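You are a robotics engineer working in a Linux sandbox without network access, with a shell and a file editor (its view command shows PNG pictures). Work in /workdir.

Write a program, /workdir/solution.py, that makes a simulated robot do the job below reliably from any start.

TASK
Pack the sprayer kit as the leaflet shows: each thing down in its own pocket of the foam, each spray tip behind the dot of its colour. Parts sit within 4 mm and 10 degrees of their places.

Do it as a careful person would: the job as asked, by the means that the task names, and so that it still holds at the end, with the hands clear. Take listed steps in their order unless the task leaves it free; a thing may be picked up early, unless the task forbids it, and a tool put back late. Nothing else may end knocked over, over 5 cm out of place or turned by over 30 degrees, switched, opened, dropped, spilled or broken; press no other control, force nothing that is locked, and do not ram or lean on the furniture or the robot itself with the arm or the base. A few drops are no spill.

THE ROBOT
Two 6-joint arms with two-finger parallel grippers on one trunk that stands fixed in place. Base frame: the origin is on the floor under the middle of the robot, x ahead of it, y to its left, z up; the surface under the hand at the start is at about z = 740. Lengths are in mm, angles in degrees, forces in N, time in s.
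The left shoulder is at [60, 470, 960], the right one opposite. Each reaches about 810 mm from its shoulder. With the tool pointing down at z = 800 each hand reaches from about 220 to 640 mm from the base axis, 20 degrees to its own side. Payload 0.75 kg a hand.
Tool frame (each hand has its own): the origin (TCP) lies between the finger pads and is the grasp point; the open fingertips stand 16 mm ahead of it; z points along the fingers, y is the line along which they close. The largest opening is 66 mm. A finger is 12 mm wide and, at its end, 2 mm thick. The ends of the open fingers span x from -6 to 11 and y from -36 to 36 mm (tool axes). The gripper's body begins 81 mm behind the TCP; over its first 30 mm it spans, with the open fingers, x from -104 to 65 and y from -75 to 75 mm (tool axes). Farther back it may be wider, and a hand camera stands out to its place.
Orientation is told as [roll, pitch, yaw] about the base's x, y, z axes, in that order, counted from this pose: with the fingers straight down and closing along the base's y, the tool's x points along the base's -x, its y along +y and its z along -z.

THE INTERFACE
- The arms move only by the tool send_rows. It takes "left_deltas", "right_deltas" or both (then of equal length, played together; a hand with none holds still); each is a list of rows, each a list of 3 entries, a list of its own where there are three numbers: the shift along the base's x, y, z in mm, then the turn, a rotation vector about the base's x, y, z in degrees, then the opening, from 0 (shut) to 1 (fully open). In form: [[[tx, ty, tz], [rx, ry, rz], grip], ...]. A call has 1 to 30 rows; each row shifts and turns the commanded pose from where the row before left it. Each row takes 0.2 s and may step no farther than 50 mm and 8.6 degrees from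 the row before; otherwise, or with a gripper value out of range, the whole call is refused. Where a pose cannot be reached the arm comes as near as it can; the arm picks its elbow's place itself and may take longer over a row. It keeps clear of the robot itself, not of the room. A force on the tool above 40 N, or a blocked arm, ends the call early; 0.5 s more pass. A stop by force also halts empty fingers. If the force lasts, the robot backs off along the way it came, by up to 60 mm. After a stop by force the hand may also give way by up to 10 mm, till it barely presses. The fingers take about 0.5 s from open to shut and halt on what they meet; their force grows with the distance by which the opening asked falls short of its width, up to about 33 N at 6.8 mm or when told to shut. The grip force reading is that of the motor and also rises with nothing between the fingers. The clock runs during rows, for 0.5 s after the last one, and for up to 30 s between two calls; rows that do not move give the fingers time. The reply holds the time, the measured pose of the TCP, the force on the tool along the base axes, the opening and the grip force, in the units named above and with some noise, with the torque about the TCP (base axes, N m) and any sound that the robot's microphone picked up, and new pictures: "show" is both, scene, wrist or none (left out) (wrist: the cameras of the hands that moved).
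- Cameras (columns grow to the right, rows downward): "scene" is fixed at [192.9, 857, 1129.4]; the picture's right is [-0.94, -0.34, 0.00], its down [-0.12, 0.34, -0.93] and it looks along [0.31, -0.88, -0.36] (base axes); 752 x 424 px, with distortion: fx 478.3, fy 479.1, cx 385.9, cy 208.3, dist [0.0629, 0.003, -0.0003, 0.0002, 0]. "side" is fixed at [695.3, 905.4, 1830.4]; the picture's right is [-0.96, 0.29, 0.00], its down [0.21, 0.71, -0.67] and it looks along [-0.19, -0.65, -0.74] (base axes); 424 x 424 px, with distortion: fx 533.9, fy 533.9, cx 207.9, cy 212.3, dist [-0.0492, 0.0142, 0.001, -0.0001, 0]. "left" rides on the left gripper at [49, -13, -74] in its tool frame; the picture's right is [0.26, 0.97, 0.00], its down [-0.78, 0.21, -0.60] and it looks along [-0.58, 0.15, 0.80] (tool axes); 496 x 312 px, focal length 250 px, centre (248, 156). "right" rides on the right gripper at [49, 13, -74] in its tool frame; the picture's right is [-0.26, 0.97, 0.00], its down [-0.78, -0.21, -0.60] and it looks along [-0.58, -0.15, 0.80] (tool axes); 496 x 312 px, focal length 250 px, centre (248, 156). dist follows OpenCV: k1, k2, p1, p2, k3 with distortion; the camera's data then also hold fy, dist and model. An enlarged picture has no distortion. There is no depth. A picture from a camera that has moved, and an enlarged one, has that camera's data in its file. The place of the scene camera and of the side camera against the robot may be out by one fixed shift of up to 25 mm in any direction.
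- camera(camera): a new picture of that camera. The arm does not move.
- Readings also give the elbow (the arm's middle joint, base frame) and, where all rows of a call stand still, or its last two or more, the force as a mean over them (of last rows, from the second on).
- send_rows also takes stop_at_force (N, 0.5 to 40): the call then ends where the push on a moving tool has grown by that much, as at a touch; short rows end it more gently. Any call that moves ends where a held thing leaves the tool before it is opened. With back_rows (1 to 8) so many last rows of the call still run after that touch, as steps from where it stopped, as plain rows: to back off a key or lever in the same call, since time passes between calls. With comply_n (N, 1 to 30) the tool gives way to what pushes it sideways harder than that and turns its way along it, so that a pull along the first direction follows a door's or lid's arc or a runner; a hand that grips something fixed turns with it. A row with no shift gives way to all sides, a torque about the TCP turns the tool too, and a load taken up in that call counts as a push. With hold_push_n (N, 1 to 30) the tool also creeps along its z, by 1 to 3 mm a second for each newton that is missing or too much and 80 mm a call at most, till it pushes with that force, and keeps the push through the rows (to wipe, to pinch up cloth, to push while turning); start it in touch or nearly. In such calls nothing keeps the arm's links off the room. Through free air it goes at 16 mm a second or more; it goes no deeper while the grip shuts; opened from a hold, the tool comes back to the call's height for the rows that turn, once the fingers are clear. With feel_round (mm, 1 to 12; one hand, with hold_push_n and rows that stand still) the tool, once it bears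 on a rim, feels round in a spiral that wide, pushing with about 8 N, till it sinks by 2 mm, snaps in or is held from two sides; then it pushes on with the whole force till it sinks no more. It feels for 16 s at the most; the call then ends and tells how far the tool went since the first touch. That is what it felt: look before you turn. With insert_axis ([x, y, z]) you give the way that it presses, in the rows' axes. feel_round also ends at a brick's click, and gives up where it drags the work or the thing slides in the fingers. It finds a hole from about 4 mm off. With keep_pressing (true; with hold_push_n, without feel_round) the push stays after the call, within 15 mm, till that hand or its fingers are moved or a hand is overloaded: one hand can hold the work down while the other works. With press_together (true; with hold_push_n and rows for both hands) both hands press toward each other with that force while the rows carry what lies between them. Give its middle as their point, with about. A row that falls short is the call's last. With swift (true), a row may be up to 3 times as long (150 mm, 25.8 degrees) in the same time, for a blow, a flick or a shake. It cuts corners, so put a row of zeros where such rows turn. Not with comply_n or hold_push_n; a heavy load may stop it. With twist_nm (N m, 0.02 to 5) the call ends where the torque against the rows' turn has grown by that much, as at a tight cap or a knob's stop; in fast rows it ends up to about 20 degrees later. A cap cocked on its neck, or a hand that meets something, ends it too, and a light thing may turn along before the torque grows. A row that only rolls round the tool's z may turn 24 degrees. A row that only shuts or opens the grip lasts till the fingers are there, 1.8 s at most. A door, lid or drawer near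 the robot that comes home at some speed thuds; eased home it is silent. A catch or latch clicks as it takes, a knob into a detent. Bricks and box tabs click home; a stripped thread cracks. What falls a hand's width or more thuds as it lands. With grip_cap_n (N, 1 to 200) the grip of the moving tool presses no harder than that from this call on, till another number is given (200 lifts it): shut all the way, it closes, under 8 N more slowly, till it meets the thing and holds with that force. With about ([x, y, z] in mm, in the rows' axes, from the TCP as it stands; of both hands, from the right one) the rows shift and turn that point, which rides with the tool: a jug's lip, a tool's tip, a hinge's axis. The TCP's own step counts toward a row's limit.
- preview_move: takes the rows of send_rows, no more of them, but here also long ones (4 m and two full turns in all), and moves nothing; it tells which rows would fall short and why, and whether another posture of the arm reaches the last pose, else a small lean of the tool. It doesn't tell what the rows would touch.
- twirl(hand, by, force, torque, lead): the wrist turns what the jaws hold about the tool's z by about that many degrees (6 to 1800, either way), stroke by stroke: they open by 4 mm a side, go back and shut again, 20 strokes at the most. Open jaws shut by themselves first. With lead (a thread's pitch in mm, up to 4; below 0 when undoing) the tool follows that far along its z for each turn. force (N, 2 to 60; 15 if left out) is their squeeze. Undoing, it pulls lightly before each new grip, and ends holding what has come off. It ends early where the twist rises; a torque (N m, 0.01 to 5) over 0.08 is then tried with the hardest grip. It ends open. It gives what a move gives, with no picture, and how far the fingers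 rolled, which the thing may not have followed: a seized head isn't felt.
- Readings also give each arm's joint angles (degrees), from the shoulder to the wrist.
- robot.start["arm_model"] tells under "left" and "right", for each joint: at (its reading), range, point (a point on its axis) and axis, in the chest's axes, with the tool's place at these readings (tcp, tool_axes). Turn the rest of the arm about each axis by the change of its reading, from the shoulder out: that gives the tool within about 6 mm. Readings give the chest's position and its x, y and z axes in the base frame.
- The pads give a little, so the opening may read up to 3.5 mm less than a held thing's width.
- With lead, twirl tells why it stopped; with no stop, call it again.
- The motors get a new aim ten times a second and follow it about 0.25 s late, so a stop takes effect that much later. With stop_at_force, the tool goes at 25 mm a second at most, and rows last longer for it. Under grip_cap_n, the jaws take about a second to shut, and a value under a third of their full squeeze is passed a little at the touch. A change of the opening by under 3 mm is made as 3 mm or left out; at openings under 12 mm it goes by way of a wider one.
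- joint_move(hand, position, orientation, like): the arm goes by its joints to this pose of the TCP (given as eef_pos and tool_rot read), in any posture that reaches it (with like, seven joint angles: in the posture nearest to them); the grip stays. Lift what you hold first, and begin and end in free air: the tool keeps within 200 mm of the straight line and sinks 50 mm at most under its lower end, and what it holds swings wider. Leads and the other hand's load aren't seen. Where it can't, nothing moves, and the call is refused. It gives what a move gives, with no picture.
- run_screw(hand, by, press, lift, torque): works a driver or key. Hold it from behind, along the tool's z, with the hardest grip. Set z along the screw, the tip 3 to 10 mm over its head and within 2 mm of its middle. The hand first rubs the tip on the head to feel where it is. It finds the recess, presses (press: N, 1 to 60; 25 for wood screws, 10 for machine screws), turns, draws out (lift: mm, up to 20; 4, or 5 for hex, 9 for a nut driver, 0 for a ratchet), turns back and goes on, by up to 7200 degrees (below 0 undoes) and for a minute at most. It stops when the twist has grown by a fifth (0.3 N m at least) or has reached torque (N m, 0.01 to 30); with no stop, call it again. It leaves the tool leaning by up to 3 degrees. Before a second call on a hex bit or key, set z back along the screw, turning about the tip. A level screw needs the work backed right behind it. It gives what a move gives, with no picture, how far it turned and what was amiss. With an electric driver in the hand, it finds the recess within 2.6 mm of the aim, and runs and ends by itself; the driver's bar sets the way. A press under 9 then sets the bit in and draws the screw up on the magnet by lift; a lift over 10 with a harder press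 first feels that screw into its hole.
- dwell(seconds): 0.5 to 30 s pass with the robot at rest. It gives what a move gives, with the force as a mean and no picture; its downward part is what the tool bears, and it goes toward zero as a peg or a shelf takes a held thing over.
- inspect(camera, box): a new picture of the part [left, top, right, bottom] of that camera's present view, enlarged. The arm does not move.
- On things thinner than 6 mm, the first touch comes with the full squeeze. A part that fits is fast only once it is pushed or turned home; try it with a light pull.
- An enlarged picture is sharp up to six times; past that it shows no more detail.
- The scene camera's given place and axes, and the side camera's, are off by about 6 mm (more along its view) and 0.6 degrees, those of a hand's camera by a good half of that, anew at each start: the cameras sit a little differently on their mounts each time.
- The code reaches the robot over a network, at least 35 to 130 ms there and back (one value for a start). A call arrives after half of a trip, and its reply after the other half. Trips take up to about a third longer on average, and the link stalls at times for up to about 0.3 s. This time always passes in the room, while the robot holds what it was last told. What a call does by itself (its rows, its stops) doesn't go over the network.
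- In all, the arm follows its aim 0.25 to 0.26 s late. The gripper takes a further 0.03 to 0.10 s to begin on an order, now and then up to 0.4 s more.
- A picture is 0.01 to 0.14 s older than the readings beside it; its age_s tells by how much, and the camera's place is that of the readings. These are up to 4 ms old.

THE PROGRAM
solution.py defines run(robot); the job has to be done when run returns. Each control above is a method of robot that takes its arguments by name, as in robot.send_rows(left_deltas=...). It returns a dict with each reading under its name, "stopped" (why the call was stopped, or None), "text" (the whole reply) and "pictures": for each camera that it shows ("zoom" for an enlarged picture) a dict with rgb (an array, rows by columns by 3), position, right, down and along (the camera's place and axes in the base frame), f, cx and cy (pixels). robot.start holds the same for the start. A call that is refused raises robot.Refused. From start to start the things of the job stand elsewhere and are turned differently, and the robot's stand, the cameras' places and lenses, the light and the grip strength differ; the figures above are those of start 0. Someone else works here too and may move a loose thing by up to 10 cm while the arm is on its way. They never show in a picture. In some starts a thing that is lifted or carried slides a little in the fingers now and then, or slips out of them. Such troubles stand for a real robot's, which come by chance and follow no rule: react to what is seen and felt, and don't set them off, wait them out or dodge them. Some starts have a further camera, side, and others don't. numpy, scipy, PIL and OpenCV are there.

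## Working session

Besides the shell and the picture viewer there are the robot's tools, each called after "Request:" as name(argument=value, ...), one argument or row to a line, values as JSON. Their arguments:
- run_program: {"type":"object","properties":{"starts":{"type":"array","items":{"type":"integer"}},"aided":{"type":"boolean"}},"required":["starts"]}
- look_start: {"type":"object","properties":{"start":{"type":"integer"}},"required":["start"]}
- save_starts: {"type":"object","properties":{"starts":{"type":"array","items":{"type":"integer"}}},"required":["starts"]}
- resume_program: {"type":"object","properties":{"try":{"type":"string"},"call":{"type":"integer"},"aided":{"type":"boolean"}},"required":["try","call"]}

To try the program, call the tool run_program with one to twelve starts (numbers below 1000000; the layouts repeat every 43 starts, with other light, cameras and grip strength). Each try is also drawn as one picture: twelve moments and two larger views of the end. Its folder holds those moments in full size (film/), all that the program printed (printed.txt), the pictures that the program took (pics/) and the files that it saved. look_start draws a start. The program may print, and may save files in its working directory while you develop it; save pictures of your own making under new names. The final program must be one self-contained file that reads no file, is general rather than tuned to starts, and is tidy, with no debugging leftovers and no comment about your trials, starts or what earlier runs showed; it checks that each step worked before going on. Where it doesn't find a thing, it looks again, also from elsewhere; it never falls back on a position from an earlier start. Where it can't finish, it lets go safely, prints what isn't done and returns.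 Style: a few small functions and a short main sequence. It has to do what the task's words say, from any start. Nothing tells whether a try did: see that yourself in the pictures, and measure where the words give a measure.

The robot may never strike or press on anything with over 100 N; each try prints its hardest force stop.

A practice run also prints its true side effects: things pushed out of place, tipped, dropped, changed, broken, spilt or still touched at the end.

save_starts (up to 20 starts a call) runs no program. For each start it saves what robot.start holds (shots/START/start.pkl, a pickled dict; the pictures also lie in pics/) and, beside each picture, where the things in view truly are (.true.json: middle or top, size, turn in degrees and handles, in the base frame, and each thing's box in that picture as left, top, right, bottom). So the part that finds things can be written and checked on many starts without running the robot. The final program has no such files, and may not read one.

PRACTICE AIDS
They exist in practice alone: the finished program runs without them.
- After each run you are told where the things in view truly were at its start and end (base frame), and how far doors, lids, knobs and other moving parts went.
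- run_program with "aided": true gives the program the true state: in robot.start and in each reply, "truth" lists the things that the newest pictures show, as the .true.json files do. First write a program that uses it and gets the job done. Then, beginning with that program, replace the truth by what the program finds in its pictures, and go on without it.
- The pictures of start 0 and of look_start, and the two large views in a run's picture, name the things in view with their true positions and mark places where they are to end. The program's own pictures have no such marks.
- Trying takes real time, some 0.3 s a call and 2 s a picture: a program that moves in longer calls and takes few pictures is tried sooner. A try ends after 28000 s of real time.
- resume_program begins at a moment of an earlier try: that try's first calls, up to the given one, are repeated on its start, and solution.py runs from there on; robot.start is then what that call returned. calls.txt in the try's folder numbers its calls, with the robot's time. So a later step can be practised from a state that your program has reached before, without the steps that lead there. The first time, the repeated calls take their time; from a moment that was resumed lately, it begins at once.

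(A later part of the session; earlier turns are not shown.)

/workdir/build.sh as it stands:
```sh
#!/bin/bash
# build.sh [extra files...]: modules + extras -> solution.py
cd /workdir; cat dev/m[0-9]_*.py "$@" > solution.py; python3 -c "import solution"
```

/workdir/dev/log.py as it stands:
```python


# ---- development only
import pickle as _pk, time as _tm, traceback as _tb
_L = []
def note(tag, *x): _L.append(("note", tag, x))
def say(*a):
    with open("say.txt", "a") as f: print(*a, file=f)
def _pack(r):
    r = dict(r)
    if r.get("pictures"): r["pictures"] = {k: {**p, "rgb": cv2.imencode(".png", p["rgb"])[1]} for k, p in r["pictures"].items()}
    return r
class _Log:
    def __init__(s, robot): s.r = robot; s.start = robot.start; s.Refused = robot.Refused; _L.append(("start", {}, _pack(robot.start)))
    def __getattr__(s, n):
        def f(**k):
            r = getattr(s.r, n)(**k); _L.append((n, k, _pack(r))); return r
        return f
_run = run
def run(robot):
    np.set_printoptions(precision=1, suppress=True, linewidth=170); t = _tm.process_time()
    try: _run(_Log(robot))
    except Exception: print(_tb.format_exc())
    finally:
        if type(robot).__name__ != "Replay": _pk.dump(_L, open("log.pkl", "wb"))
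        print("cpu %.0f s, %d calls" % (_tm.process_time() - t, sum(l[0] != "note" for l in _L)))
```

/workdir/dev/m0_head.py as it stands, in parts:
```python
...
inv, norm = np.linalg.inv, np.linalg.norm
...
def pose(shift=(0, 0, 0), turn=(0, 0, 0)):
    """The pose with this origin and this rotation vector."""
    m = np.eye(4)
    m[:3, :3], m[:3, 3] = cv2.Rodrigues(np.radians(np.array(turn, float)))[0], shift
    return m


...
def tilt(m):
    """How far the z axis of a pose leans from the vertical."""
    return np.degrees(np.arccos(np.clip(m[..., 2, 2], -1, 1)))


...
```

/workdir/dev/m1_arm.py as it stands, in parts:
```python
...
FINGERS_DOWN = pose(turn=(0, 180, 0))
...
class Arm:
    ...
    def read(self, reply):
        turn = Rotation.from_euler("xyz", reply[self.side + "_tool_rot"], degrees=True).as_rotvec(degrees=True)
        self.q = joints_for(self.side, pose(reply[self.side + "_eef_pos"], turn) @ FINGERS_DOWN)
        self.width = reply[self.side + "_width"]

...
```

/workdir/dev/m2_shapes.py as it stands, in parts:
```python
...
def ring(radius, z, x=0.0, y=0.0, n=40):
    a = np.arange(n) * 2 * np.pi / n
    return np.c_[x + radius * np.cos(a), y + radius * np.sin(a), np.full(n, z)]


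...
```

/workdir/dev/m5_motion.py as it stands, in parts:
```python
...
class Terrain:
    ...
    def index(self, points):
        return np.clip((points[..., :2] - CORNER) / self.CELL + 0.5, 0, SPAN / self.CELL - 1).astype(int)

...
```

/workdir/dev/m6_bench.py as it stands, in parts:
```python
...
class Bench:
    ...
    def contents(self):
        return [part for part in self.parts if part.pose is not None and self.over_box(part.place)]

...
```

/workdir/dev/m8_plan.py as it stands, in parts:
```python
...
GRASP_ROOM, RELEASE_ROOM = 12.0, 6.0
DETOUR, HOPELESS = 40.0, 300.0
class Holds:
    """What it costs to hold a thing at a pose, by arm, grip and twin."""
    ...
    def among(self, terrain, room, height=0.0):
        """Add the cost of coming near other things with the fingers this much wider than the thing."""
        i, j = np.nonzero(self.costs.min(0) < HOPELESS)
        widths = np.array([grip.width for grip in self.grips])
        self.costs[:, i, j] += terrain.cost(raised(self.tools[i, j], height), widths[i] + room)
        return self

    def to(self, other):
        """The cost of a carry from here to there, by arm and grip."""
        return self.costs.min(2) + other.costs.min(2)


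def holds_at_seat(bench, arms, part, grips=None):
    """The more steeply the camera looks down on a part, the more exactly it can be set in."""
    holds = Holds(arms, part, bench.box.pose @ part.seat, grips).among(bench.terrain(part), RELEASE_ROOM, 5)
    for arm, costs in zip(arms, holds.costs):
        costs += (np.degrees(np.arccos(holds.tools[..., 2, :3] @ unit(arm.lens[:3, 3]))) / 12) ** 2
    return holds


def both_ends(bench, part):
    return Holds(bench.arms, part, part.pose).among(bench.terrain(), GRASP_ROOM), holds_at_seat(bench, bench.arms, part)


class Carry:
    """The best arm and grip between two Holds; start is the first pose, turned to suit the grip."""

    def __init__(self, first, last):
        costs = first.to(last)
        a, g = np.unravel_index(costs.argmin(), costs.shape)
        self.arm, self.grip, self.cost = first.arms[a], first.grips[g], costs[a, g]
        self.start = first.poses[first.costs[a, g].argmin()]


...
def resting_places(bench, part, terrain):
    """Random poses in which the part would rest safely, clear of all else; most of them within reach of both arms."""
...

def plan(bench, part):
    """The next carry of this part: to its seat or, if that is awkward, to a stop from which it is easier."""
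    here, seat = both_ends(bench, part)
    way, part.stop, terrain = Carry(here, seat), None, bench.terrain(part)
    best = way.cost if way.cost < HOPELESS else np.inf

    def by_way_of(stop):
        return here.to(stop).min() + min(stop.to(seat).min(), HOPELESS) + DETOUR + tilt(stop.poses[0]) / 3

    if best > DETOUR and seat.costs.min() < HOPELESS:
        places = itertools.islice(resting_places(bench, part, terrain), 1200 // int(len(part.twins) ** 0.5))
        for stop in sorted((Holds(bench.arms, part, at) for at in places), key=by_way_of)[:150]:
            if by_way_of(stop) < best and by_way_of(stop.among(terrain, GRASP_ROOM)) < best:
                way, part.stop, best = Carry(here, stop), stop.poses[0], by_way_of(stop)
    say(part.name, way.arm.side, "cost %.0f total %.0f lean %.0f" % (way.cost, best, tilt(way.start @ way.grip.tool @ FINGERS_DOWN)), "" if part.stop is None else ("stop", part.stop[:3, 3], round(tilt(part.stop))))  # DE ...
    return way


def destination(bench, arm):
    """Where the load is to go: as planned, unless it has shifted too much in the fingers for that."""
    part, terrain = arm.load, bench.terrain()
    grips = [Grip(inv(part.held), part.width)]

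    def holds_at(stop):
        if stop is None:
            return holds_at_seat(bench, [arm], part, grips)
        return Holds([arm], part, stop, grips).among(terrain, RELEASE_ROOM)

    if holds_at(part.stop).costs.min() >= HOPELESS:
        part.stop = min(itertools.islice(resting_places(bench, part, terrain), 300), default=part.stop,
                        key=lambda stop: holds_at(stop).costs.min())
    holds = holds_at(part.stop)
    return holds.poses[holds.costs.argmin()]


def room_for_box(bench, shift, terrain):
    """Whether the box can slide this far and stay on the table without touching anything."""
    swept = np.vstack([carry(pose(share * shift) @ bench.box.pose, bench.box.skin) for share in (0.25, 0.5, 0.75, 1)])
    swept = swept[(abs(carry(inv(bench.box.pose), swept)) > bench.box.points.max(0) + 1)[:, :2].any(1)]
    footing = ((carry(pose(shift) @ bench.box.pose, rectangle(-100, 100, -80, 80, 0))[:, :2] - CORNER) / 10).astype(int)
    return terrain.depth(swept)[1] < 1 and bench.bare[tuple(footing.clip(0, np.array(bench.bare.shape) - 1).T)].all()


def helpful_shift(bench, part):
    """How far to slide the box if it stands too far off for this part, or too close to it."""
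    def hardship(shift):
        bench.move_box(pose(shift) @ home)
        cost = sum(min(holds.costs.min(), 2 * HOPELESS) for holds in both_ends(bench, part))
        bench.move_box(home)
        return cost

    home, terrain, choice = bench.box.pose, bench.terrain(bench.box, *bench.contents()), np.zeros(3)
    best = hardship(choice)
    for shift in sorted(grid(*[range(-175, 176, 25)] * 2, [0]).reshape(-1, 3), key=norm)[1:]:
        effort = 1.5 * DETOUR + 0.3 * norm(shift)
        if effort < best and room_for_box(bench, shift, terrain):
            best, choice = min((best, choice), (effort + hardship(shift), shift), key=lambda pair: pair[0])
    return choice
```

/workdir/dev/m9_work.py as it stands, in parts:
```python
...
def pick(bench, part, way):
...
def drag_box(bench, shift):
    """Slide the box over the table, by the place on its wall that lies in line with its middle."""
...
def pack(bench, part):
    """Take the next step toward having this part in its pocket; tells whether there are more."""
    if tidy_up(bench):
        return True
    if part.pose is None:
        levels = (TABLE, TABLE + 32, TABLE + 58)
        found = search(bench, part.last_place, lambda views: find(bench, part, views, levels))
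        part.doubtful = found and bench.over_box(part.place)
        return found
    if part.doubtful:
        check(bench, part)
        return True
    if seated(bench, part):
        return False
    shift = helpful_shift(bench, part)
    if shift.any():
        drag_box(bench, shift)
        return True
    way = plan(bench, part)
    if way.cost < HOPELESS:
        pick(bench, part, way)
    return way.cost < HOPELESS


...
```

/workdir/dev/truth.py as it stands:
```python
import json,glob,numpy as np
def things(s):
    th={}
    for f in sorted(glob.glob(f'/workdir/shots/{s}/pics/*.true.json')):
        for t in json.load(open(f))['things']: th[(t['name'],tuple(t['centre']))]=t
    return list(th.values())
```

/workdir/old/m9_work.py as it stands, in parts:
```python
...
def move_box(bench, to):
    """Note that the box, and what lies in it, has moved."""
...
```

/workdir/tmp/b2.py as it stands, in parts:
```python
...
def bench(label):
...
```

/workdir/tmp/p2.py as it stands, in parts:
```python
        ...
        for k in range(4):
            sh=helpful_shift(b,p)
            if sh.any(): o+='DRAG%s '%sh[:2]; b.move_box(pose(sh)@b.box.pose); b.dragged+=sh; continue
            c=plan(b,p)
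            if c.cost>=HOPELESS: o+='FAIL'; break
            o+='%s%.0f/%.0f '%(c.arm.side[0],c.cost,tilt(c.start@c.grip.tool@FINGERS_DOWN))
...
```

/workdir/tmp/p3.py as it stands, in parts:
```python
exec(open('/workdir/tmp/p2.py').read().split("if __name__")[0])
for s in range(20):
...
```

```bash
cd /workdir && python3 - <<'E'
import re
s=open('dev/m8_plan.py').read()
a=s.index('def plan(bench, part):'); b=s.index('def destination(bench, arm):')
s=s[:a]+'''def route(bench, part, bound=np.inf):
    """The next carry of this part: to its seat or, if that is awkward, to a stop from which it is easier.

    Gives the cost of the whole way, the carry, and the stop or None. Stops that cost over bound are not sought."""
    terrain = bench.terrain(part)
    here = Holds(bench.arms, part, part.pose).among(bench.terrain(), GRASP_ROOM)
    seat = holds_at_seat(bench, bench.arms, part)
    way, choice = Carry(here, seat), None
    best = way.cost if way.cost < HOPELESS else np.inf

    def by_way_of(stop):
        return here.to(stop).min() + min(stop.to(seat).min(), HOPELESS) + DETOUR + tilt(stop.poses[0]) / 3

    if DETOUR + here.costs.min() + seat.costs.min() < min(best, bound, 2 * HOPELESS):
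        places = itertools.islice(resting_places(bench, part, terrain), 1200 // int(len(part.twins) ** 0.5))
        for stop in sorted((Holds(bench.arms, part, at) for at in places), key=by_way_of)[:150]:
            if by_way_of(stop) < best and by_way_of(stop.among(terrain, GRASP_ROOM)) < best:
                best, way, choice = by_way_of(stop), Carry(here, stop), stop.poses[0]
    return best, way, choice


'''+s[b:]
a=s.index('def both_ends'); b=s.index('class Carry')
s=s[:a]+s[b:]
a=s.index('def helpful_shift')
s=s[:a]+'''def helpful_shift(bench, part, best):
    """How far to slide the box, if that makes this part's way cheaper than best."""
    home, terrain, choice = bench.box.pose, bench.terrain(bench.box, *bench.contents()), np.zeros(3)
    for shift in np.vstack([ring(length, 0, n=12) for length in (40, 80, 120, 160)]):
        effort = 1.5 * DETOUR + 0.3 * norm(shift)
        if effort < best and room_for_box(bench, shift, terrain):
            bench.move_box(pose(shift) @ home)
            cost = effort + route(bench, part, best - effort)[0]
            bench.move_box(home)
            if cost < best:
                best, choice = cost, shift
    return choice
'''
open('dev/m8_plan.py','w').write(s)
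s=open('dev/m9_work.py').read()
s=s.replace('''    shift = helpful_shift(bench, part)
    if shift.any():
        drag_box(bench, shift)
        return True
    way = plan(bench, part)
    if way.cost < HOPELESS:
        pick(bench, part, way)
    return way.cost < HOPELESS
''','''    cost, way, part.stop = route(bench, part)
    say(part.name, way.arm.side, "cost %.0f total %.0f lean %.0f" % (way.cost, cost, tilt(way.start @ way.grip.tool @ FINGERS_DOWN)), "" if part.stop is None else ("stop", part.stop[:3, 3], round(tilt(part.stop))))  # DEV
    shift = helpful_shift(bench, part, cost)
    if shift.any():
        drag_box(bench, shift)
    elif way.cost < HOPELESS:
        pick(bench, part, way)
    return shift.any() or way.cost < HOPELESS
''')
open('dev/m9_work.py','w').write(s)
s=open('tmp/p2.py').read()
s=s.replace('''            sh=helpful_shift(b,p)
''','''            cost,c,p.stop=route(b,p)
            sh=helpful_shift(b,p,cost)
''').replace("            c=plan(b,p)\n","").replace("%sh[:2];","%sh[:2].round();")
open('tmp/p2.py','w').write(s)
E
(python3 tmp/p2.py 15 4 8 17 3 0 2 5 6 7 > tmp/o1.txt & python3 tmp/p2.py 16 18 1 9 10 11 12 13 14 19 > tmp/o2.txt; wait); cat tmp/o1.txt tmp/o2.txt
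```

```text
15 spray:DRAG[-35.  20.] l2/3 @0,3 l14/37  bottl:l0/5 @0,0 l4/35  hank:DRAG[-40.   0.] l7/25  batte:r5/40 @59,0 l50/30  brush:l2/20 @59,0 r9/40  adapt:r4/35 @59,0 l3/25  cup:r3/30 @59,0 l2/25  tip:r1/20 @37,0 l3/25  tip:r1/20 @37,0 l2/25  tip:r1/20 @37,0 l2/25  filte:r7/40 @59,0 l2/25  filte:r2/30 @37,0 l2/25  cpu 25
4 bottl:l0/5 @0,0 r6/30  bottl:l0/0 @0,0 r8/35  hank:l3/30 @59,0 r5/20  brush:l2/30 @59,0 r3/25  adapt:DRAG[-40. -69.] r8/35  cpu 18
8 brush:l1/15 @59,0 r3/25  tip:r0/5 @37,0 l3/25  filte:r174/48 @59,0 l3/25  cpu 14
17 spray:l3/18 @37,3 r4/28  bottl:l0/5 @0,0 r3/25  bottl:l0/0 @0,0 r3/25  hank:l0/5 @0,0 r4/20  cpu 10
3 bottl:l0/0 @0,0 r3/30  filte:r50/42  cpu 5
0 spray:l24/43  bottl:l0/0 @0,0 r3/25  bottl:l0/0 @0,0 r3/25  hank:l0/0 @0,0 r5/20  cpu 7
2 spray:l28/33  bottl:l1/15 @37,0 r3/25  hank:l0/5 @0,0 r5/20  cpu 6
5 bottl:l0/0 @0,0 r3/25  bottl:l0/0 @0,0 r3/25  hank:l0/0 @0,0 r4/20  cpu 7
6  cpu 4
7  cpu 4
16 spray:l2/18 @0,3 l14/53 @37,3 DRAG[ 0. 80.] l25/43  bottl:DRAG[-20. -35.] l1/15 @0,0 r7/40  bottl:l8/20 @0,0 r3/30  hank:l0/0 @0,0 r4/25  adapt:r27/20  cpu 19
18 spray:l4/23 @37,3 r4/28  bottl:l0/0 @0,0 r3/25  bottl:l0/0 @0,0 r3/25  hank:l0/5 @0,0 r5/15  cpu 8
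1 batte:r52/28  cpu 4
9  cpu 4
10 bottl:l1/5 @59,0 r3/25  cpu 5
11 bottl:l0/0 @0,0 r3/25  cpu 4
12 bottl:l1/15 @59,0 r3/25  cpu 7
13 bottl:l0/0 @0,0 l4/35  bottl:l0/0 @0,0 r3/25  hank:l0/0 @0,0 r5/20  cpu 9
14 bottl:l0/0 @0,0 r3/25  hank:l0/0 @0,0 r5/20  cpu 6
19  cpu 3
```

```bash
cd /workdir && ./build.sh dev/log.py
```

```text
(no output)
```

Request:
run_program(
  starts=[4,15,1],
  aided=true,
)

```text
start 4: the program ran to its end; ended at 2834 s after 1619 calls; force stops 2, the hardest at 41 N; side effects: none; picture: runs/024_start4/film.png
truly, at the start (base frame, mm): kit box middle [487.0, -28.0, 772.0], turned 2.0 degrees; cordless sprayer middle [582.0, 291.0, 764.0], turned -84.0 degrees; refill bottle middle [565.0, 196.0, 762.0], turned -80.0 degrees; refill bottle middle [365.0, 237.0, 762.0], turned 49.0 degrees; cleaning brush middle [455.0, 333.0, 748.0], turned 89.0 degrees; spare battery middle [527.0, -237.0, 749.0], turned -21.0 degrees; banded cable hank middle [351.0, 366.0, 749.0], turned 95.0 degrees; small funnel middle [576.0, -369.0, 762.0], turned -102.0 degrees; dosing cup middle [612.0, -604.0, 761.0], turned -30.0 degrees; charging adaptor middle [484.0, -416.0, 761.0], turned -11.0 degrees; spray tip middle [474.0, -484.0, 755.0], turned -9.0 degrees; spray tip middle [658.0, -512.0, 755.0], turned 133.0 degrees; spray tip middle [611.0, -254.0, 755.0], turned -114.0 degrees; spare filter middle [412.0, -511.0, 764.0], turned -162.0 degrees; spare filter middle [296.0, -349.0, 756.0], turned -156.0 degrees; kitting board middle [378.0, -410.0, 746.0], turned -90.0 degrees
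truly, at the end (base frame, mm): kit box middle [491.0, -36.0, 772.0], turned 3.0 degrees; cordless sprayer middle [439.0, -18.0, 777.0], turned 3.0 degrees; refill bottle middle [481.0, -66.0, 777.0], turned 4.0 degrees; refill bottle middle [542.0, -62.0, 777.0], turned 3.0 degrees; cleaning brush middle [388.0, -145.0, 778.0], turned 5.0 degrees; spare battery middle [489.0, -140.0, 777.0], turned 4.0 degrees; banded cable hank middle [582.0, -134.0, 778.0], turned 2.0 degrees; small funnel middle [611.0, 58.0, 780.0], turned -131.0 degrees; dosing cup middle [591.0, -2.0, 778.0], turned -13.0 degrees; charging adaptor middle [638.0, 0.0, 778.0], turned -177.0 degrees; spray tip middle [586.0, -49.0, 780.0], turned -76.0 degrees; spray tip middle [616.0, -47.0, 780.0], turned 117.0 degrees; spray tip middle [646.0, -46.0, 780.0], turned -149.0 degrees; spare filter middle [640.0, -90.0, 780.0], turned -73.0 degrees; spare filter middle [600.0, -93.0, 780.0], turned -111.0 degrees; kitting board middle [378.0, -410.0, 746.0], turned -90.0 degrees
the bottle is not where it was
the box is not where it was
the right arm was stopped: stopped in row 4 (right hand): the force on the tool passed its limit at 41 N (the readings are from after the stop); the commanded pose is now the measured one
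the right arm was stopped: stopped in row 5 (right hand): the held thing left the tool; the commanded pose is now the measured one
the right arm was stopped: stopped in row 15 (right hand): the force on the tool passed its limit at 40 N (the readings are from after the stop); the commanded pose is now the measured one
Done: each part was seen to lie in its pocket.
cpu 285 s, 1620 calls

start 15: the program ran to its end; ended at 2388 s after 1321 calls; force stops 0; side effects: none; picture: runs/024_start15/film.png
truly, at the start (base frame, mm): kit box middle [547.0, 33.0, 772.0], turned 89.0 degrees; cordless sprayer middle [609.0, 362.0, 764.0], turned -84.0 degrees; refill bottle middle [580.0, 279.0, 762.0], turned -115.0 degrees; refill bottle middle [378.0, 315.0, 762.0], turned -16.0 degrees; cleaning brush middle [451.0, 426.0, 748.0], turned 51.0 degrees; spare battery middle [657.0, -450.0, 749.0], turned -152.0 degrees; banded cable hank middle [456.0, 287.0, 749.0], turned 75.0 degrees; small funnel middle [686.0, -241.0, 762.0], turned 59.0 degrees; dosing cup middle [572.0, -425.0, 761.0], turned -164.0 degrees; charging adaptor middle [613.0, -207.0, 761.0], turned 138.0 degrees; spray tip middle [628.0, -321.0, 755.0], turned -105.0 degrees; spray tip middle [624.0, -380.0, 755.0], turned -119.0 degrees; spray tip middle [554.0, -281.0, 755.0], turned -137.0 degrees; spare filter middle [437.0, -178.0, 749.0], turned -6.0 degrees; spare filter middle [680.0, -336.0, 756.0], turned -174.0 degrees; kitting board middle [440.0, -315.0, 746.0], turned -96.0 degrees
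truly, at the end (base frame, mm): kit box middle [554.0, 30.0, 772.0], turned 89.0 degrees; cordless sprayer middle [531.0, -20.0, 777.0], turned 88.0 degrees; refill bottle middle [581.0, 17.0, 777.0], turned 89.0 degrees; refill bottle middle [583.0, 79.0, 777.0], turned 89.0 degrees; cleaning brush middle [653.0, -84.0, 778.0], turned 88.0 degrees; spare battery middle [656.0, 20.0, 777.0], turned -91.0 degrees; banded cable hank middle [658.0, 113.0, 778.0], turned 89.0 degrees; small funnel middle [468.0, 157.0, 780.0], turned 70.0 degrees; dosing cup middle [525.0, 132.0, 778.0], turned 15.0 degrees; charging adaptor middle [529.0, 179.0, 778.0], turned 89.0 degrees; spray tip middle [574.0, 124.0, 780.0], turned -55.0 degrees; spray tip middle [574.0, 153.0, 780.0], turned 4.0 degrees; spray tip middle [575.0, 183.0, 780.0], turned 102.0 degrees; spare filter middle [619.0, 173.0, 780.0], turned 104.0 degrees; spare filter middle [618.0, 134.0, 780.0], turned -139.0 degrees; kitting board middle [440.0, -315.0, 746.0], turned -96.0 degrees
the red tip is not properly between the fingers
Done: each part was seen to lie in its pocket.
cpu 231 s, 1322 calls

start 1: the program ran to its end; ended at 1115 s after 635 calls; force stops 76, the hardest at 66 N; side effects: none; picture: runs/024_start1/film.png
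truly, at the start (base frame, mm): kit box middle [423.0, 24.0, 772.0], turned -90.0 degrees; cordless sprayer middle [453.0, 343.0, 764.0], turned -91.0 degrees; refill bottle middle [416.0, 294.0, 762.0], turned -77.0 degrees; refill bottle middle [293.0, 261.0, 762.0], turned -90.0 degrees; cleaning brush middle [404.0, 517.0, 748.0], turned 60.0 degrees; spare battery middle [242.0, -516.0, 749.0], turned -5.0 degrees; banded cable hank middle [296.0, 361.0, 749.0], turned -115.0 degrees; small funnel middle [515.0, -236.0, 762.0], turned 162.0 degrees; dosing cup middle [543.0, -333.0, 761.0], turned -27.0 degrees; charging adaptor middle [477.0, -466.0, 761.0], turned 52.0 degrees; spray tip middle [416.0, -277.0, 755.0], turned -83.0 degrees; spray tip middle [442.0, -227.0, 755.0], turned 86.0 degrees; spray tip middle [399.0, -231.0, 755.0], turned -63.0 degrees; spare filter middle [251.0, -335.0, 764.0], turned -69.0 degrees; spare filter middle [443.0, -340.0, 756.0], turned -77.0 degrees; kitting board middle [265.0, -297.0, 746.0], turned -96.0 degrees
truly, at the end (base frame, mm): kit box middle [420.0, 24.0, 772.0], turned -91.0 degrees; cordless sprayer middle [443.0, 74.0, 777.0], turned -90.0 degrees; refill bottle middle [392.0, 36.0, 777.0], turned -90.0 degrees; refill bottle middle [392.0, -27.0, 777.0], turned -90.0 degrees; cleaning brush middle [317.0, 135.0, 778.0], turned -91.0 degrees; spare battery middle [235.0, -521.0, 749.0], turned -24.0 degrees; banded cable hank middle [316.0, -60.0, 778.0], turned 89.0 degrees; small funnel middle [515.0, -236.0, 762.0], turned 162.0 degrees; dosing cup middle [543.0, -333.0, 761.0], turned -27.0 degrees; charging adaptor middle [477.0, -466.0, 761.0], turned 52.0 degrees; spray tip middle [416.0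, -277.0, 755.0], turned -83.0 degrees; spray tip middle [442.0, -227.0, 755.0], turned 86.0 degrees; spray tip middle [399.0, -231.0, 755.0], turned -63.0 degrees; spare filter middle [191.0, -384.0, 757.0], turned -59.0 degrees; spare filter middle [443.0, -340.0, 756.0], turned -77.0 degrees
2 (right hand): the force on the tool passed its limit at 48 N (the readings are from after the stop); the commanded pose is now the measured one
the right arm was stopped: stopped in row 2 (right hand): the force on the tool passed its limit at 47 N (the readings are from after the stop); the commanded pose is now the measured one
the right arm was stopped: stopped in row 15 (right hand): the force on the tool passed its limit at 47 N (the readings are from after the stop); the commanded pose is now the measured one
the adaptor is not where it was
the right arm was stopped: stopped in row 20 (right hand): the arm was blocked; the commanded pose is now the measured one
solution.py:285: RuntimeWarning: divide by zero encountered in scalar divide
  at = np.arange(spacing / 2, ends[-1], min(spacing, ends[-1] / 10))
Traceback (most recent call last):
  File "solution.py", line 1498, in run
    try: _run(_Log(robot))
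         ~~~~^^^^^^^^^^^^^
  File "solution.py", line 1473, in run
    persist(bench, pack, part)
    ~~~~~~~^^^^^^^^^^^^^^^^^^^
  File "solution.py", line 1364, in persist
    if not step(bench, *about_what):
           ~~~~^^^^^^^^^^^^^^^^^^^^
  File "solution.py", line 1394, in pack
    check(bench, part)
    ~~~~~^^^^^^^^^^^^^
  File "solution.py", line 1039, in check
    fit = best_fit(part, part.pose, views, (3, 3, 5, 8, 8, 3), bench.bodies(part))
  File "solution.py", line 640, in best_fit
    best = Fit(model, guess, views, slack, (4, 2, 1, 1), others, frame)
  File "solution.py", line 622, in __init__
    points, planes, pixel = map(np.concatenate, zip(*(
                                                ~~~^^^
  File "solution.py", line 623, in <genexpr>
    match_edges(model, changed(), view, others, reach) for view in views)))
    ~~~~~~~~~~~^^^^^^^^^^^^^^^^^^^^^^^^^^^^^^^^^^^^^^^
  File "solution.py", line 575, in match_edges
    points, ways, contrasts = visible_edges(model, at, view, others)
                              ~~~~~~~~~~~~~^^^^^^^^^^^^^^^^^^^^^^^^^
  File "solution.py", line 553, in visible_edges
    points, ways = sample(outline, model.spacing)
                   ~~~~~~^^^^^^^^^^^^^^^^^^^^^^^^
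  File "solution.py", line 285, in sample
    at = np.arange(spacing / 2, ends[-1], min(spacing, ends[-1] / 10))
ValueError: Maximum allowed size exceeded

cpu 317 s, 636 calls
```

```bash
cd /workdir; cut -c1-200 runs/024_start1/say.txt | grep -v '^     ' | head -150
```

```text
24 rms 1.77 box [420.5  28.4] -89.5411899625006
  find board 0.92 (array([ 265.1, -294.5,  744. ]), 0) [0.92, 0.92, 0.21, 0.21, 0.14, 0.14]
  find sprayer 0.63 (array([447. , 347.8, 764.2]), 3) [0.63, 0.07, 0.02, 0.02, 0.01, 0.0]
  find bottle 0.84 (array([409.4, 297.8, 762.2]), 0) [0.84, 0.76, 0.22, 0.17, 0.1, 0.1]
  find bottle 0.79 (array([286.9, 263.9, 762.2]), 0) [0.79, 0.18, 0.1, 0.1, 0.05, 0.05]
  find brush 0.78 (array([395. , 521.5, 748.1]), 0) [0.78, 0.66, 0.54, 0.54, 0.14, 0.14]
  find cable hank 0.68 (array([290. , 363.8, 749.1]), 0) [0.68, 0.67, 0.06, 0.06, 0.05, 0.05]
  find battery 0.78 (array([ 245.2, -514.1,  749. ]), 0) [0.78, 0.77, 0.04, 0.02, 0.02, 0.02]
  find funnel 0.79 (array([ 514.6, -231.1,  762. ]), 0) [0.79, 0.79, 0.36, 0.29, 0.16, 0.09]
  find adaptor 0.75 (array([ 479.2, -461.8,  761. ]), 0) [0.75, 0.75, 0.7, 0.7, 0.59, 0.56]
  find cup 0.65 (array([ 543.9, -327.5,  761. ]), 180) [0.65, 0.65, 0.61, 0.61, 0.55, 0.55]
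  find filter 0.66 (array([ 443.2, -334.8,  756. ]), 0) [0.66, 0.66, 0.4, 0.4, 0.11, 0.11]
  find filter 0.40 (array([ 251.7, -332.3,  764. ]), 0) [0.4, 0.4, 0.4, 0.4, 0.06, 0.06]
  find grey tip 0.50 (array([ 399.1, -227. ,  755.4]), 0) [0.5, 0.49, 0.37, 0.36, 0.36, 0.34]
  find green tip 0.49 (array([ 441.4, -222.5,  755.3]), 180) [0.49, 0.49, 0.48, 0.48, 0.46, 0.46]
  find red tip 0.63 (array([ 416.1, -273.4,  755.4]), 0) [0.63, 0.62, 0.62, 0.62, 0.62, 0.62]
sprayer left cost 6 total 6 lean 13 
  close q 0.86 n 228 [-0.2 -0.  -0.  -0.1 -0.2  0.1  0.7]
  close q 0.85 n 187 [ 0.4 -0.1  0.5  0.1 -0.  -0.1  0.7]
  grip 14.6/14.3 q 0.71 n 67 [-0.1 -0.2 -0.  -0.3 -0.1 -0.   0.4] [ 0.1 -0.2 -0.5]
  held q 0.78 n 74 | q 0.84 n 79 [-0.4  0.   0.3  0.1  0.9 -0.3  0.4]
  held q 0.76 n 72 | q 0.84 n 79 [-0.3  0.   0.   0.2  1.  -0.4  0.2]
  box  q 1.00 n 156 [-0.2 -0.   0.  -0.   0.  -0.  -0.1]
  held q 0.78 n 74 | q 0.89 n 85 [-0.5  0.1  0.7  0.2  1.  -0.4  0.5]
  box  q 0.96 n 104 [-0.1  0.1 -0.1  0.   0.  -0.  -0. ]
  tries 1 spare 0.0
  box  q 0.96 n 601 [-0.  -0.   0.2 -0.  -0.1  0.  -0.1]
  box  q 0.93 n 674 [-1.4  0.3  0.1 -0.  -0.1  0.  -0.1]
  box  q 0.92 n 416 [ 1.3 -0.2 -0.2  0.1  0.1 -0.1  0. ]
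  check sprayer q 0.87 n 528 [-0.4 -0.   1.  -0.3  0.1  0.4  0.1]
bottle left cost 3 total 3 lean 20 
  close q 1.00 n 126 [ 0.2  0.1 -0.3 -0.2  0.2  0.   0.1]
  close q 1.00 n 126 [-0.2 -0.4 -0.6 -0.4  0.3 -0.   0.1]
  grip 42.8/44.2 q 1.00 n 69 [ 0.4 -0.3 -0.   0.  -0.2  0.   0.5] [-0.6  0.5 -0.7]
  held q 0.90 n 62 | q 0.91 n 64 [-0.6 -0.1  0.8 -1.5  1.  -0.6  1. ]
  held q 1.00 n 69 | q 0.90 n 53 [ 1.3 -0.8 -3.6  0.7 -2.8  1.5 -0.8]
  box  q 0.99 n 201 [-0.3 -0.6 -0.1  0.   0.   0.  -0.1]
  held q 0.99 n 68 | q 0.99 n 69 [-0.6  0.   0.3  0.   1.  -0.1  0.9]
  box  q 0.98 n 130 [ 0.3  0.3 -0.2 -0.1 -0.   0.   0. ]
  tries 1 spare 0.0
  box  q 0.94 n 322 [-0.3  0.  -0.2 -0.  -0.  -0.  -0. ]
  box  q 0.85 n 298 [ 0.   0.4 -0.4  0.   0.1  0.   0.1]
  box  q 0.96 n 428 [-0.1 -0.4 -0.3  0.  -0.2  0.  -0.1]
  check bottle q 1.00 n 298 [-1.5  0.2 -0.  -0.4  0.4  0.3 -0.1]
bottle left cost 4 total 4 lean 20 
  close q 1.00 n 126 [ 0.1  0.2 -0.5 -0.3  0.2 -0.1  0. ]
  close q 1.00 n 126 [ 0.1 -0.2 -0.5 -0.2  0.2  0.   0.1]
  grip 42.8/44.2 q 1.00 n 71 [-0.1 -0.5 -0.  -0.  -0.2 -0.   0.5] [ 0.7  0.4 -2.2]
  held q 1.00 n 71 | q 1.00 n 72 [-0.4 -0.   0.2 -0.3  0.4 -0.2  0.7]
  held q 1.00 n 71 | q 1.00 n 72 [-0.5  0.   0.3 -0.2  0.7 -0.2  0.9]
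  box  q 0.95 n 175 [ 0.2 -0.3 -0.5 -0.  -0.2  0.1  0. ]
  held q 1.00 n 71 | q 0.97 n 71 [-0.5 -0.   0.2 -0.2  0.8 -0.2  0.9]
  box  q 0.97 n 174 [-0.5  0.4 -0.4 -0.1 -0.2 -0.   0. ]
  tries 1 spare 0.0
  box  q 0.96 n 330 [-0.3  0.3 -0.1 -0.  -0.1 -0.1  0. ]
  box  q 0.91 n 330 [ 0.  -0.2 -0.3  0.1  0.1 -0.  -0. ]
  box  q 0.94 n 397 [-0.4 -0.1 -0.1 -0.1 -0.2  0.  -0.1]
  check bottle q 1.00 n 274 [-0.8 -0.8 -0.4 -0.   0.3  0.2  0.1]
cable hank left cost 3 total 3 lean 15 
  close q 0.99 n 175 [-0.3  0.5 -0.3  0.  -0.2 -0.7  0.2]
  close q 0.96 n 170 [ 0.2 -0.6 -0.4 -0.1 -0.2  0.   0.1]
  grip 22.8/24.0 q 0.92 n 119 [-0.6  1.2  0.  -0.   0.   0.3  0.6] [ 0.1 -0.1  0.3]
  held q 0.91 n 117 | q 0.88 n 114 [ 0.5 -0.2 -0.1 -0.4 -0.8  0.2  0.2]
  held q 0.74 n 96 | q 0.71 n 84 [ 0.3  0.  -0.2  1.2 -0.1  0.4  0.2]
  box  q 0.99 n 213 [ 0.5 -0.1 -0.3  0.   0.   0.   0. ]
  held q 0.81 n 105 | q 0.75 n 88 [ 0.4 -0.1  0.   0.1 -0.6  0.2  0.2]
  box  q 0.99 n 138 [-0.2  0.3 -0.3 -0.  -0.   0.  -0. ]
  tries 1 spare 2.5
  box  q 0.99 n 211 [-0.7 -4.1 -0.4 -0.  -0.  -0.6  0.1]
  box  q 0.98 n 205 [-0.1  0.3 -0.5 -0.1 -0.  -0.1  0.1]
  box  q 0.98 n 218 [ 0.2  0.2 -0.1 -0.1 -0.1  0.1  0.1]
  check cable hank q 0.85 n 383 [ 0.4 -0.  -0.6 -0.1 -1.6 -0.3  0.2]
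battery right cost 15 total 15 lean 13 
  close q 0.96 n 116 [-0.6 -0.1 -0.6 -0.1 -1.5  0.1  0.2]
  close q 0.95 n 116 [-0.   0.   0.1 -0.1 -0.4 -0.1  0.4]
  grip 0.0/18.0 q 0.00 n 0 [0. 0. 0. 0. 0. 0. 0.] [ -56.5   45.  -208.7]
TROUBLE the battery is not properly between the fingers
  find battery 0.00 (array([   0., -850.,  749.]), 0) [0.0, 0.0, 0.0, 0.0, 0.0, 0.0]
  find battery 0.07 (array([394.2, -40.6, 779.9]), 23) [0.07, 0.04, 0.03, 0.03, 0.03, 0.02]
brush left cost 4 total 4 lean 25 
  close q 0.97 n 153 [ 0.6 -0.1 -0.   0.   0.1 -0.2 -0. ]
TROUBLE the left arm was stopped: stopped in row 8 (right hand): the arm was blocked (hand on the robot's body); the commanded pose is now the measured one
brush left cost 4 total 4 lean 25 
  close q 0.97 n 154 [ 0.1 -0.5 -0.2  0.2 -0.3  0.3  0. ]
TROUBLE the left arm was stopped: stopped in row 6 (right hand): the arm was blocked (hand on the robot's body); the commanded pose is now the measured one
brush left cost 4 total 4 lean 25 
  close q 0.98 n 155 [ 0.  -0.3 -0.4  0.2 -0.  -0.1  0. ]
  close q 0.98 n 157 [ 0.1  0.2  0.4  0.  -0.2  0.1  0. ]
  grip 10.9/12.2 q 0.98 n 62 [-0.7  0.1  0.  -0.  -0.   0.3  0.1] [ 0.3 -0.1  0.3]
  held q 0.98 n 62 | q 0.98 n 62 [-0.6 -0.3 -0.9 -0.1  3.4 -0.3 -0.3]
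  held q 0.98 n 62 | q 0.98 n 62 [-0.2 -0.2  0.6 -0.7 -0.7  0.1  0.4]
  box  q 0.98 n 40 [-0.3 -0.3 -0.9 -0.1 -0.  -0.1  0.1]
  held q 0.98 n 62 | q 0.98 n 63 [-0.3 -0.2 -1.  -0.2  2.1 -0.4  0.1]
  box  q 0.97 n 37 [ 0.   0.3 -1.1 -0.2  0.  -0.   0.3]
  tries 1 spare 2.3
  box  q 0.98 n 141 [ 0.  -0.  -0.9 -0.1 -0.   0.2  0.1]
  box  q 0.86 n 155 [ 0.6  0.4 -0.4 -0.  -0.1 -0.   0.1]
  box  q 0.81 n 129 [-1.2 -0.  -0.6 -0.1  0.1 -0.1  0.3]
  check brush q 0.92 n 292 [-0.9  0.1  0.2  0.2 -1.1 -0.1  0.2]
adaptor right cost 4 total 4 lean 15 
  close q 0.00 n 0 [0. 0. 0. 0. 0. 0. 0.]
TROUBLE the adaptor is not where it was
  find adaptor 0.00 (array([   0., -850.,  761.]), 0) [0.0, 0.0, 0.0, 0.0, 0.0, 0.0]
TROUBLE the right arm was stopped: stopped in row 2 (right hand): the force on the tool passed its limit at 46 N (the readings are from after the stop); the commanded pose is now the measured one
TROUBLE the right arm was stopped: stopped in row 3 (right hand): the force on the tool passed its limit at 49 N (the readings are from after the stop); the commanded pose is now the measured one
TROUBLE the right arm was stopped: stopped in row 3 (right hand): the force on the tool passed its limit at 48 N (the readings are from after the stop); the commanded pose is now the measured one
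TROUBLE the right arm was stopped: stopped in row 3 (right hand): the force on the tool passed its limit at 44 N (the readings are from after the stop); the commanded pose is now the measured one
TROUBLE the right arm was stopped: stopped in row 3 (right hand): the force on the tool passed its limit at 48 N (the readings are from after the stop); the commanded pose is now the measured one
TROUBLE the right arm was stopped: stopped in row 2 (right hand): the force on the tool passed its limit at 43 N (the readings are from after the stop); the commanded pose is now the measured one
TROUBLE the right arm was stopped: stopped in row 2 (right hand): the force on the tool passed its limit at 40 N (the readings are from after the stop); the commanded pose is now the measured one
TROUBLE the right arm was stopped: stopped in row 2 (right hand): the force on the tool passed its limit at 46 N (the readings are from after the stop); the commanded pose is now the measured one
  find adaptor 0.02 (array([  36. , -800.6,  761. ]), 0) [0.02, 0.02, 0.01, 0.01, 0.01, 0.01]
TROUBLE the right arm was stopped: stopped in row 5 (right hand): the force on the tool passed its limit at 46 N (the readings are from after the stop); the commanded pose is now the measured one
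  find adaptor 0.00 (array([ 897.5, -225. ,  761. ]), 0) [0.0, 0.0, 0.0, 0.0, 0.0, 0.0]
TROUBLE the right arm was stopped: stopped in row 3 (right hand): the force on the tool passed its limit at 42 N (the readings are from after the stop); the commanded pose is now the measured one
  find adaptor 0.00 (array([ 302.5, -487.5,  761. ]), 0) [0.0, 0.0, 0.0, 0.0, 0.0, 0.0]
TROUBLE the right arm was stopped: stopped in row 2 (right hand): the force on the tool passed its limit at 50 N (the readings are from after the stop); the commanded pose is now the measured one
  find adaptor 0.00 (array([   0., -850.,  761.]), 0) [0.0, 0.0, 0.0, 0.0, 0.0, 0.0]
TROUBLE the right arm was stopped: stopped in row 2 (right hand): the force on the tool passed its limit at 47 N (the readings are from after the stop) (hand on the robot's body); the commanded pose i
  find adaptor 0.00 (array([   0., -850.,  761.]), 0) [0.0, 0.0, 0.0, 0.0, 0.0, 0.0]
TROUBLE the right arm was stopped: stopped in row 2 (right hand): the force on the tool passed its limit at 51 N (the readings are from after the stop) (hand on the robot's body); the commanded pose i
  find adaptor 0.00 (array([   0., -850.,  761.]), 0) [0.0, 0.0, 0.0, 0.0, 0.0, 0.0]
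TROUBLE the right arm was stopped: stopped in row 2 (right hand): the force on the tool passed its limit at 46 N (the readings are from after the stop); the commanded pose is now the measured one
  find adaptor 0.00 (array([   0., -850.,  761.]), 0) [0.0, 0.0, 0.0, 0.0, 0.0, 0.0]
TROUBLE the right arm was stopped: stopped in row 2 (right hand): the force on the tool passed its limit at 60 N (the readings are from after the stop); the commanded pose is now the measured one
  find adaptor 0.00 (array([   0., -850.,  761.]), 0) [0.0, 0.0, 0.0, 0.0, 0.0, 0.0]
TROUBLE the right arm was stopped: stopped in row 2 (right hand): the force on the tool passed its limit at 48 N (the readings are from after the stop); the commanded pose is now the measured one
  find adaptor 0.00 (array([  27. , -808.7,  761. ]), 0) [0.0, 0.0, 0.0, 0.0, 0.0, 0.0]
TROUBLE the right arm was stopped: stopped in row 2 (right hand): the force on the tool passed its limit at 50 N (the readings are from after the stop); the commanded pose is now the measured one
  find adaptor 0.00 (array([200. , 202.5, 761. ]), 0) [0.0, 0.0, 0.0, 0.0, 0.0, 0.0]
TROUBLE the right arm was stopped: stopped in row 2 (right hand): the force on the tool passed its limit at 54 N (the readings are from after the stop); the commanded pose is now the measured one
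  find adaptor 0.00 (array([182.5, 370. , 761. ]), 0) [0.0, 0.0, 0.0, 0.0, 0.0, 0.0]
TROUBLE the right arm was stopped: stopped in row 2 (right hand): the force on the tool passed its limit at 50 N (the readings are from after the stop); the commanded pose is now the measured one
  find adaptor 0.00 (array([   0., -850.,  761.]), 0) [0.0, 0.0, 0.0, 0.0, 0.0, 0.0]
TROUBLE the right arm was stopped: stopped in row 2 (right hand): the force on the tool passed its limit at 50 N (the readings are from after the stop); the commanded pose is now the measured one
  find adaptor 0.00 (array([   0., -850.,  761.]), 0) [0.0, 0.0, 0.0, 0.0, 0.0, 0.0]
TROUBLE the right arm was stopped: stopped in row 2 (right hand): the force on the tool passed its limit at 53 N (the readings are from after the stop); the commanded pose is now the measured one
  find adaptor 0.00 (array([   0., -850.,  761.]), 0) [0.0, 0.0, 0.0, 0.0, 0.0, 0.0]
TROUBLE the right arm was stopped: stopped in row 2 (right hand): the force on the tool passed its limit at 58 N (the readings are from after the stop); the commanded pose is now the measured one
  find adaptor 0.00 (array([   0., -850.,  761.]), 0) [0.0, 0.0, 0.0, 0.0, 0.0, 0.0]
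TROUBLE the right arm was stopped: stopped in row 2 (right hand): the force on the tool passed its limit at 47 N (the readings are from after the stop); the commanded pose is now the measured one
  find adaptor 0.42 (array([ 475.3, -455.9,  760. ]), 90) [0.42, 0.36, 0.35, 0.32, 0.31, 0.31]
adaptor right cost 7 total 94 lean 40 ('stop', array([ 355.2, -397. ,  760. ]), 90)
  close q 0.00 n 0 [0. 0. 0. 0. 0. 0. 0.]
TROUBLE the adaptor is not where it was
  find adaptor 0.00 (array([ 257.5, -572.5,  761. ]), 0) [0.0, 0.0, 0.0, 0.0, 0.0, 0.0]
TROUBLE the right arm was stopped: stopped in row 20 (right hand): the arm was blocked; the commanded pose is now the measured one
  find adaptor 0.58 (array([ 503.6, -100.3,  772.3]), 102) [0.58, 0.5, 0.43, 0.36, 0.36, 0.35]
  box  q 0.72 n 280 [ 0.8  0.2  1.1 -0.  -0.  -0.1  0.4]
  box  q 0.72 n 71 [-0.3 -0.2  0.5 -0.   0.  -0.1  0.1]
```

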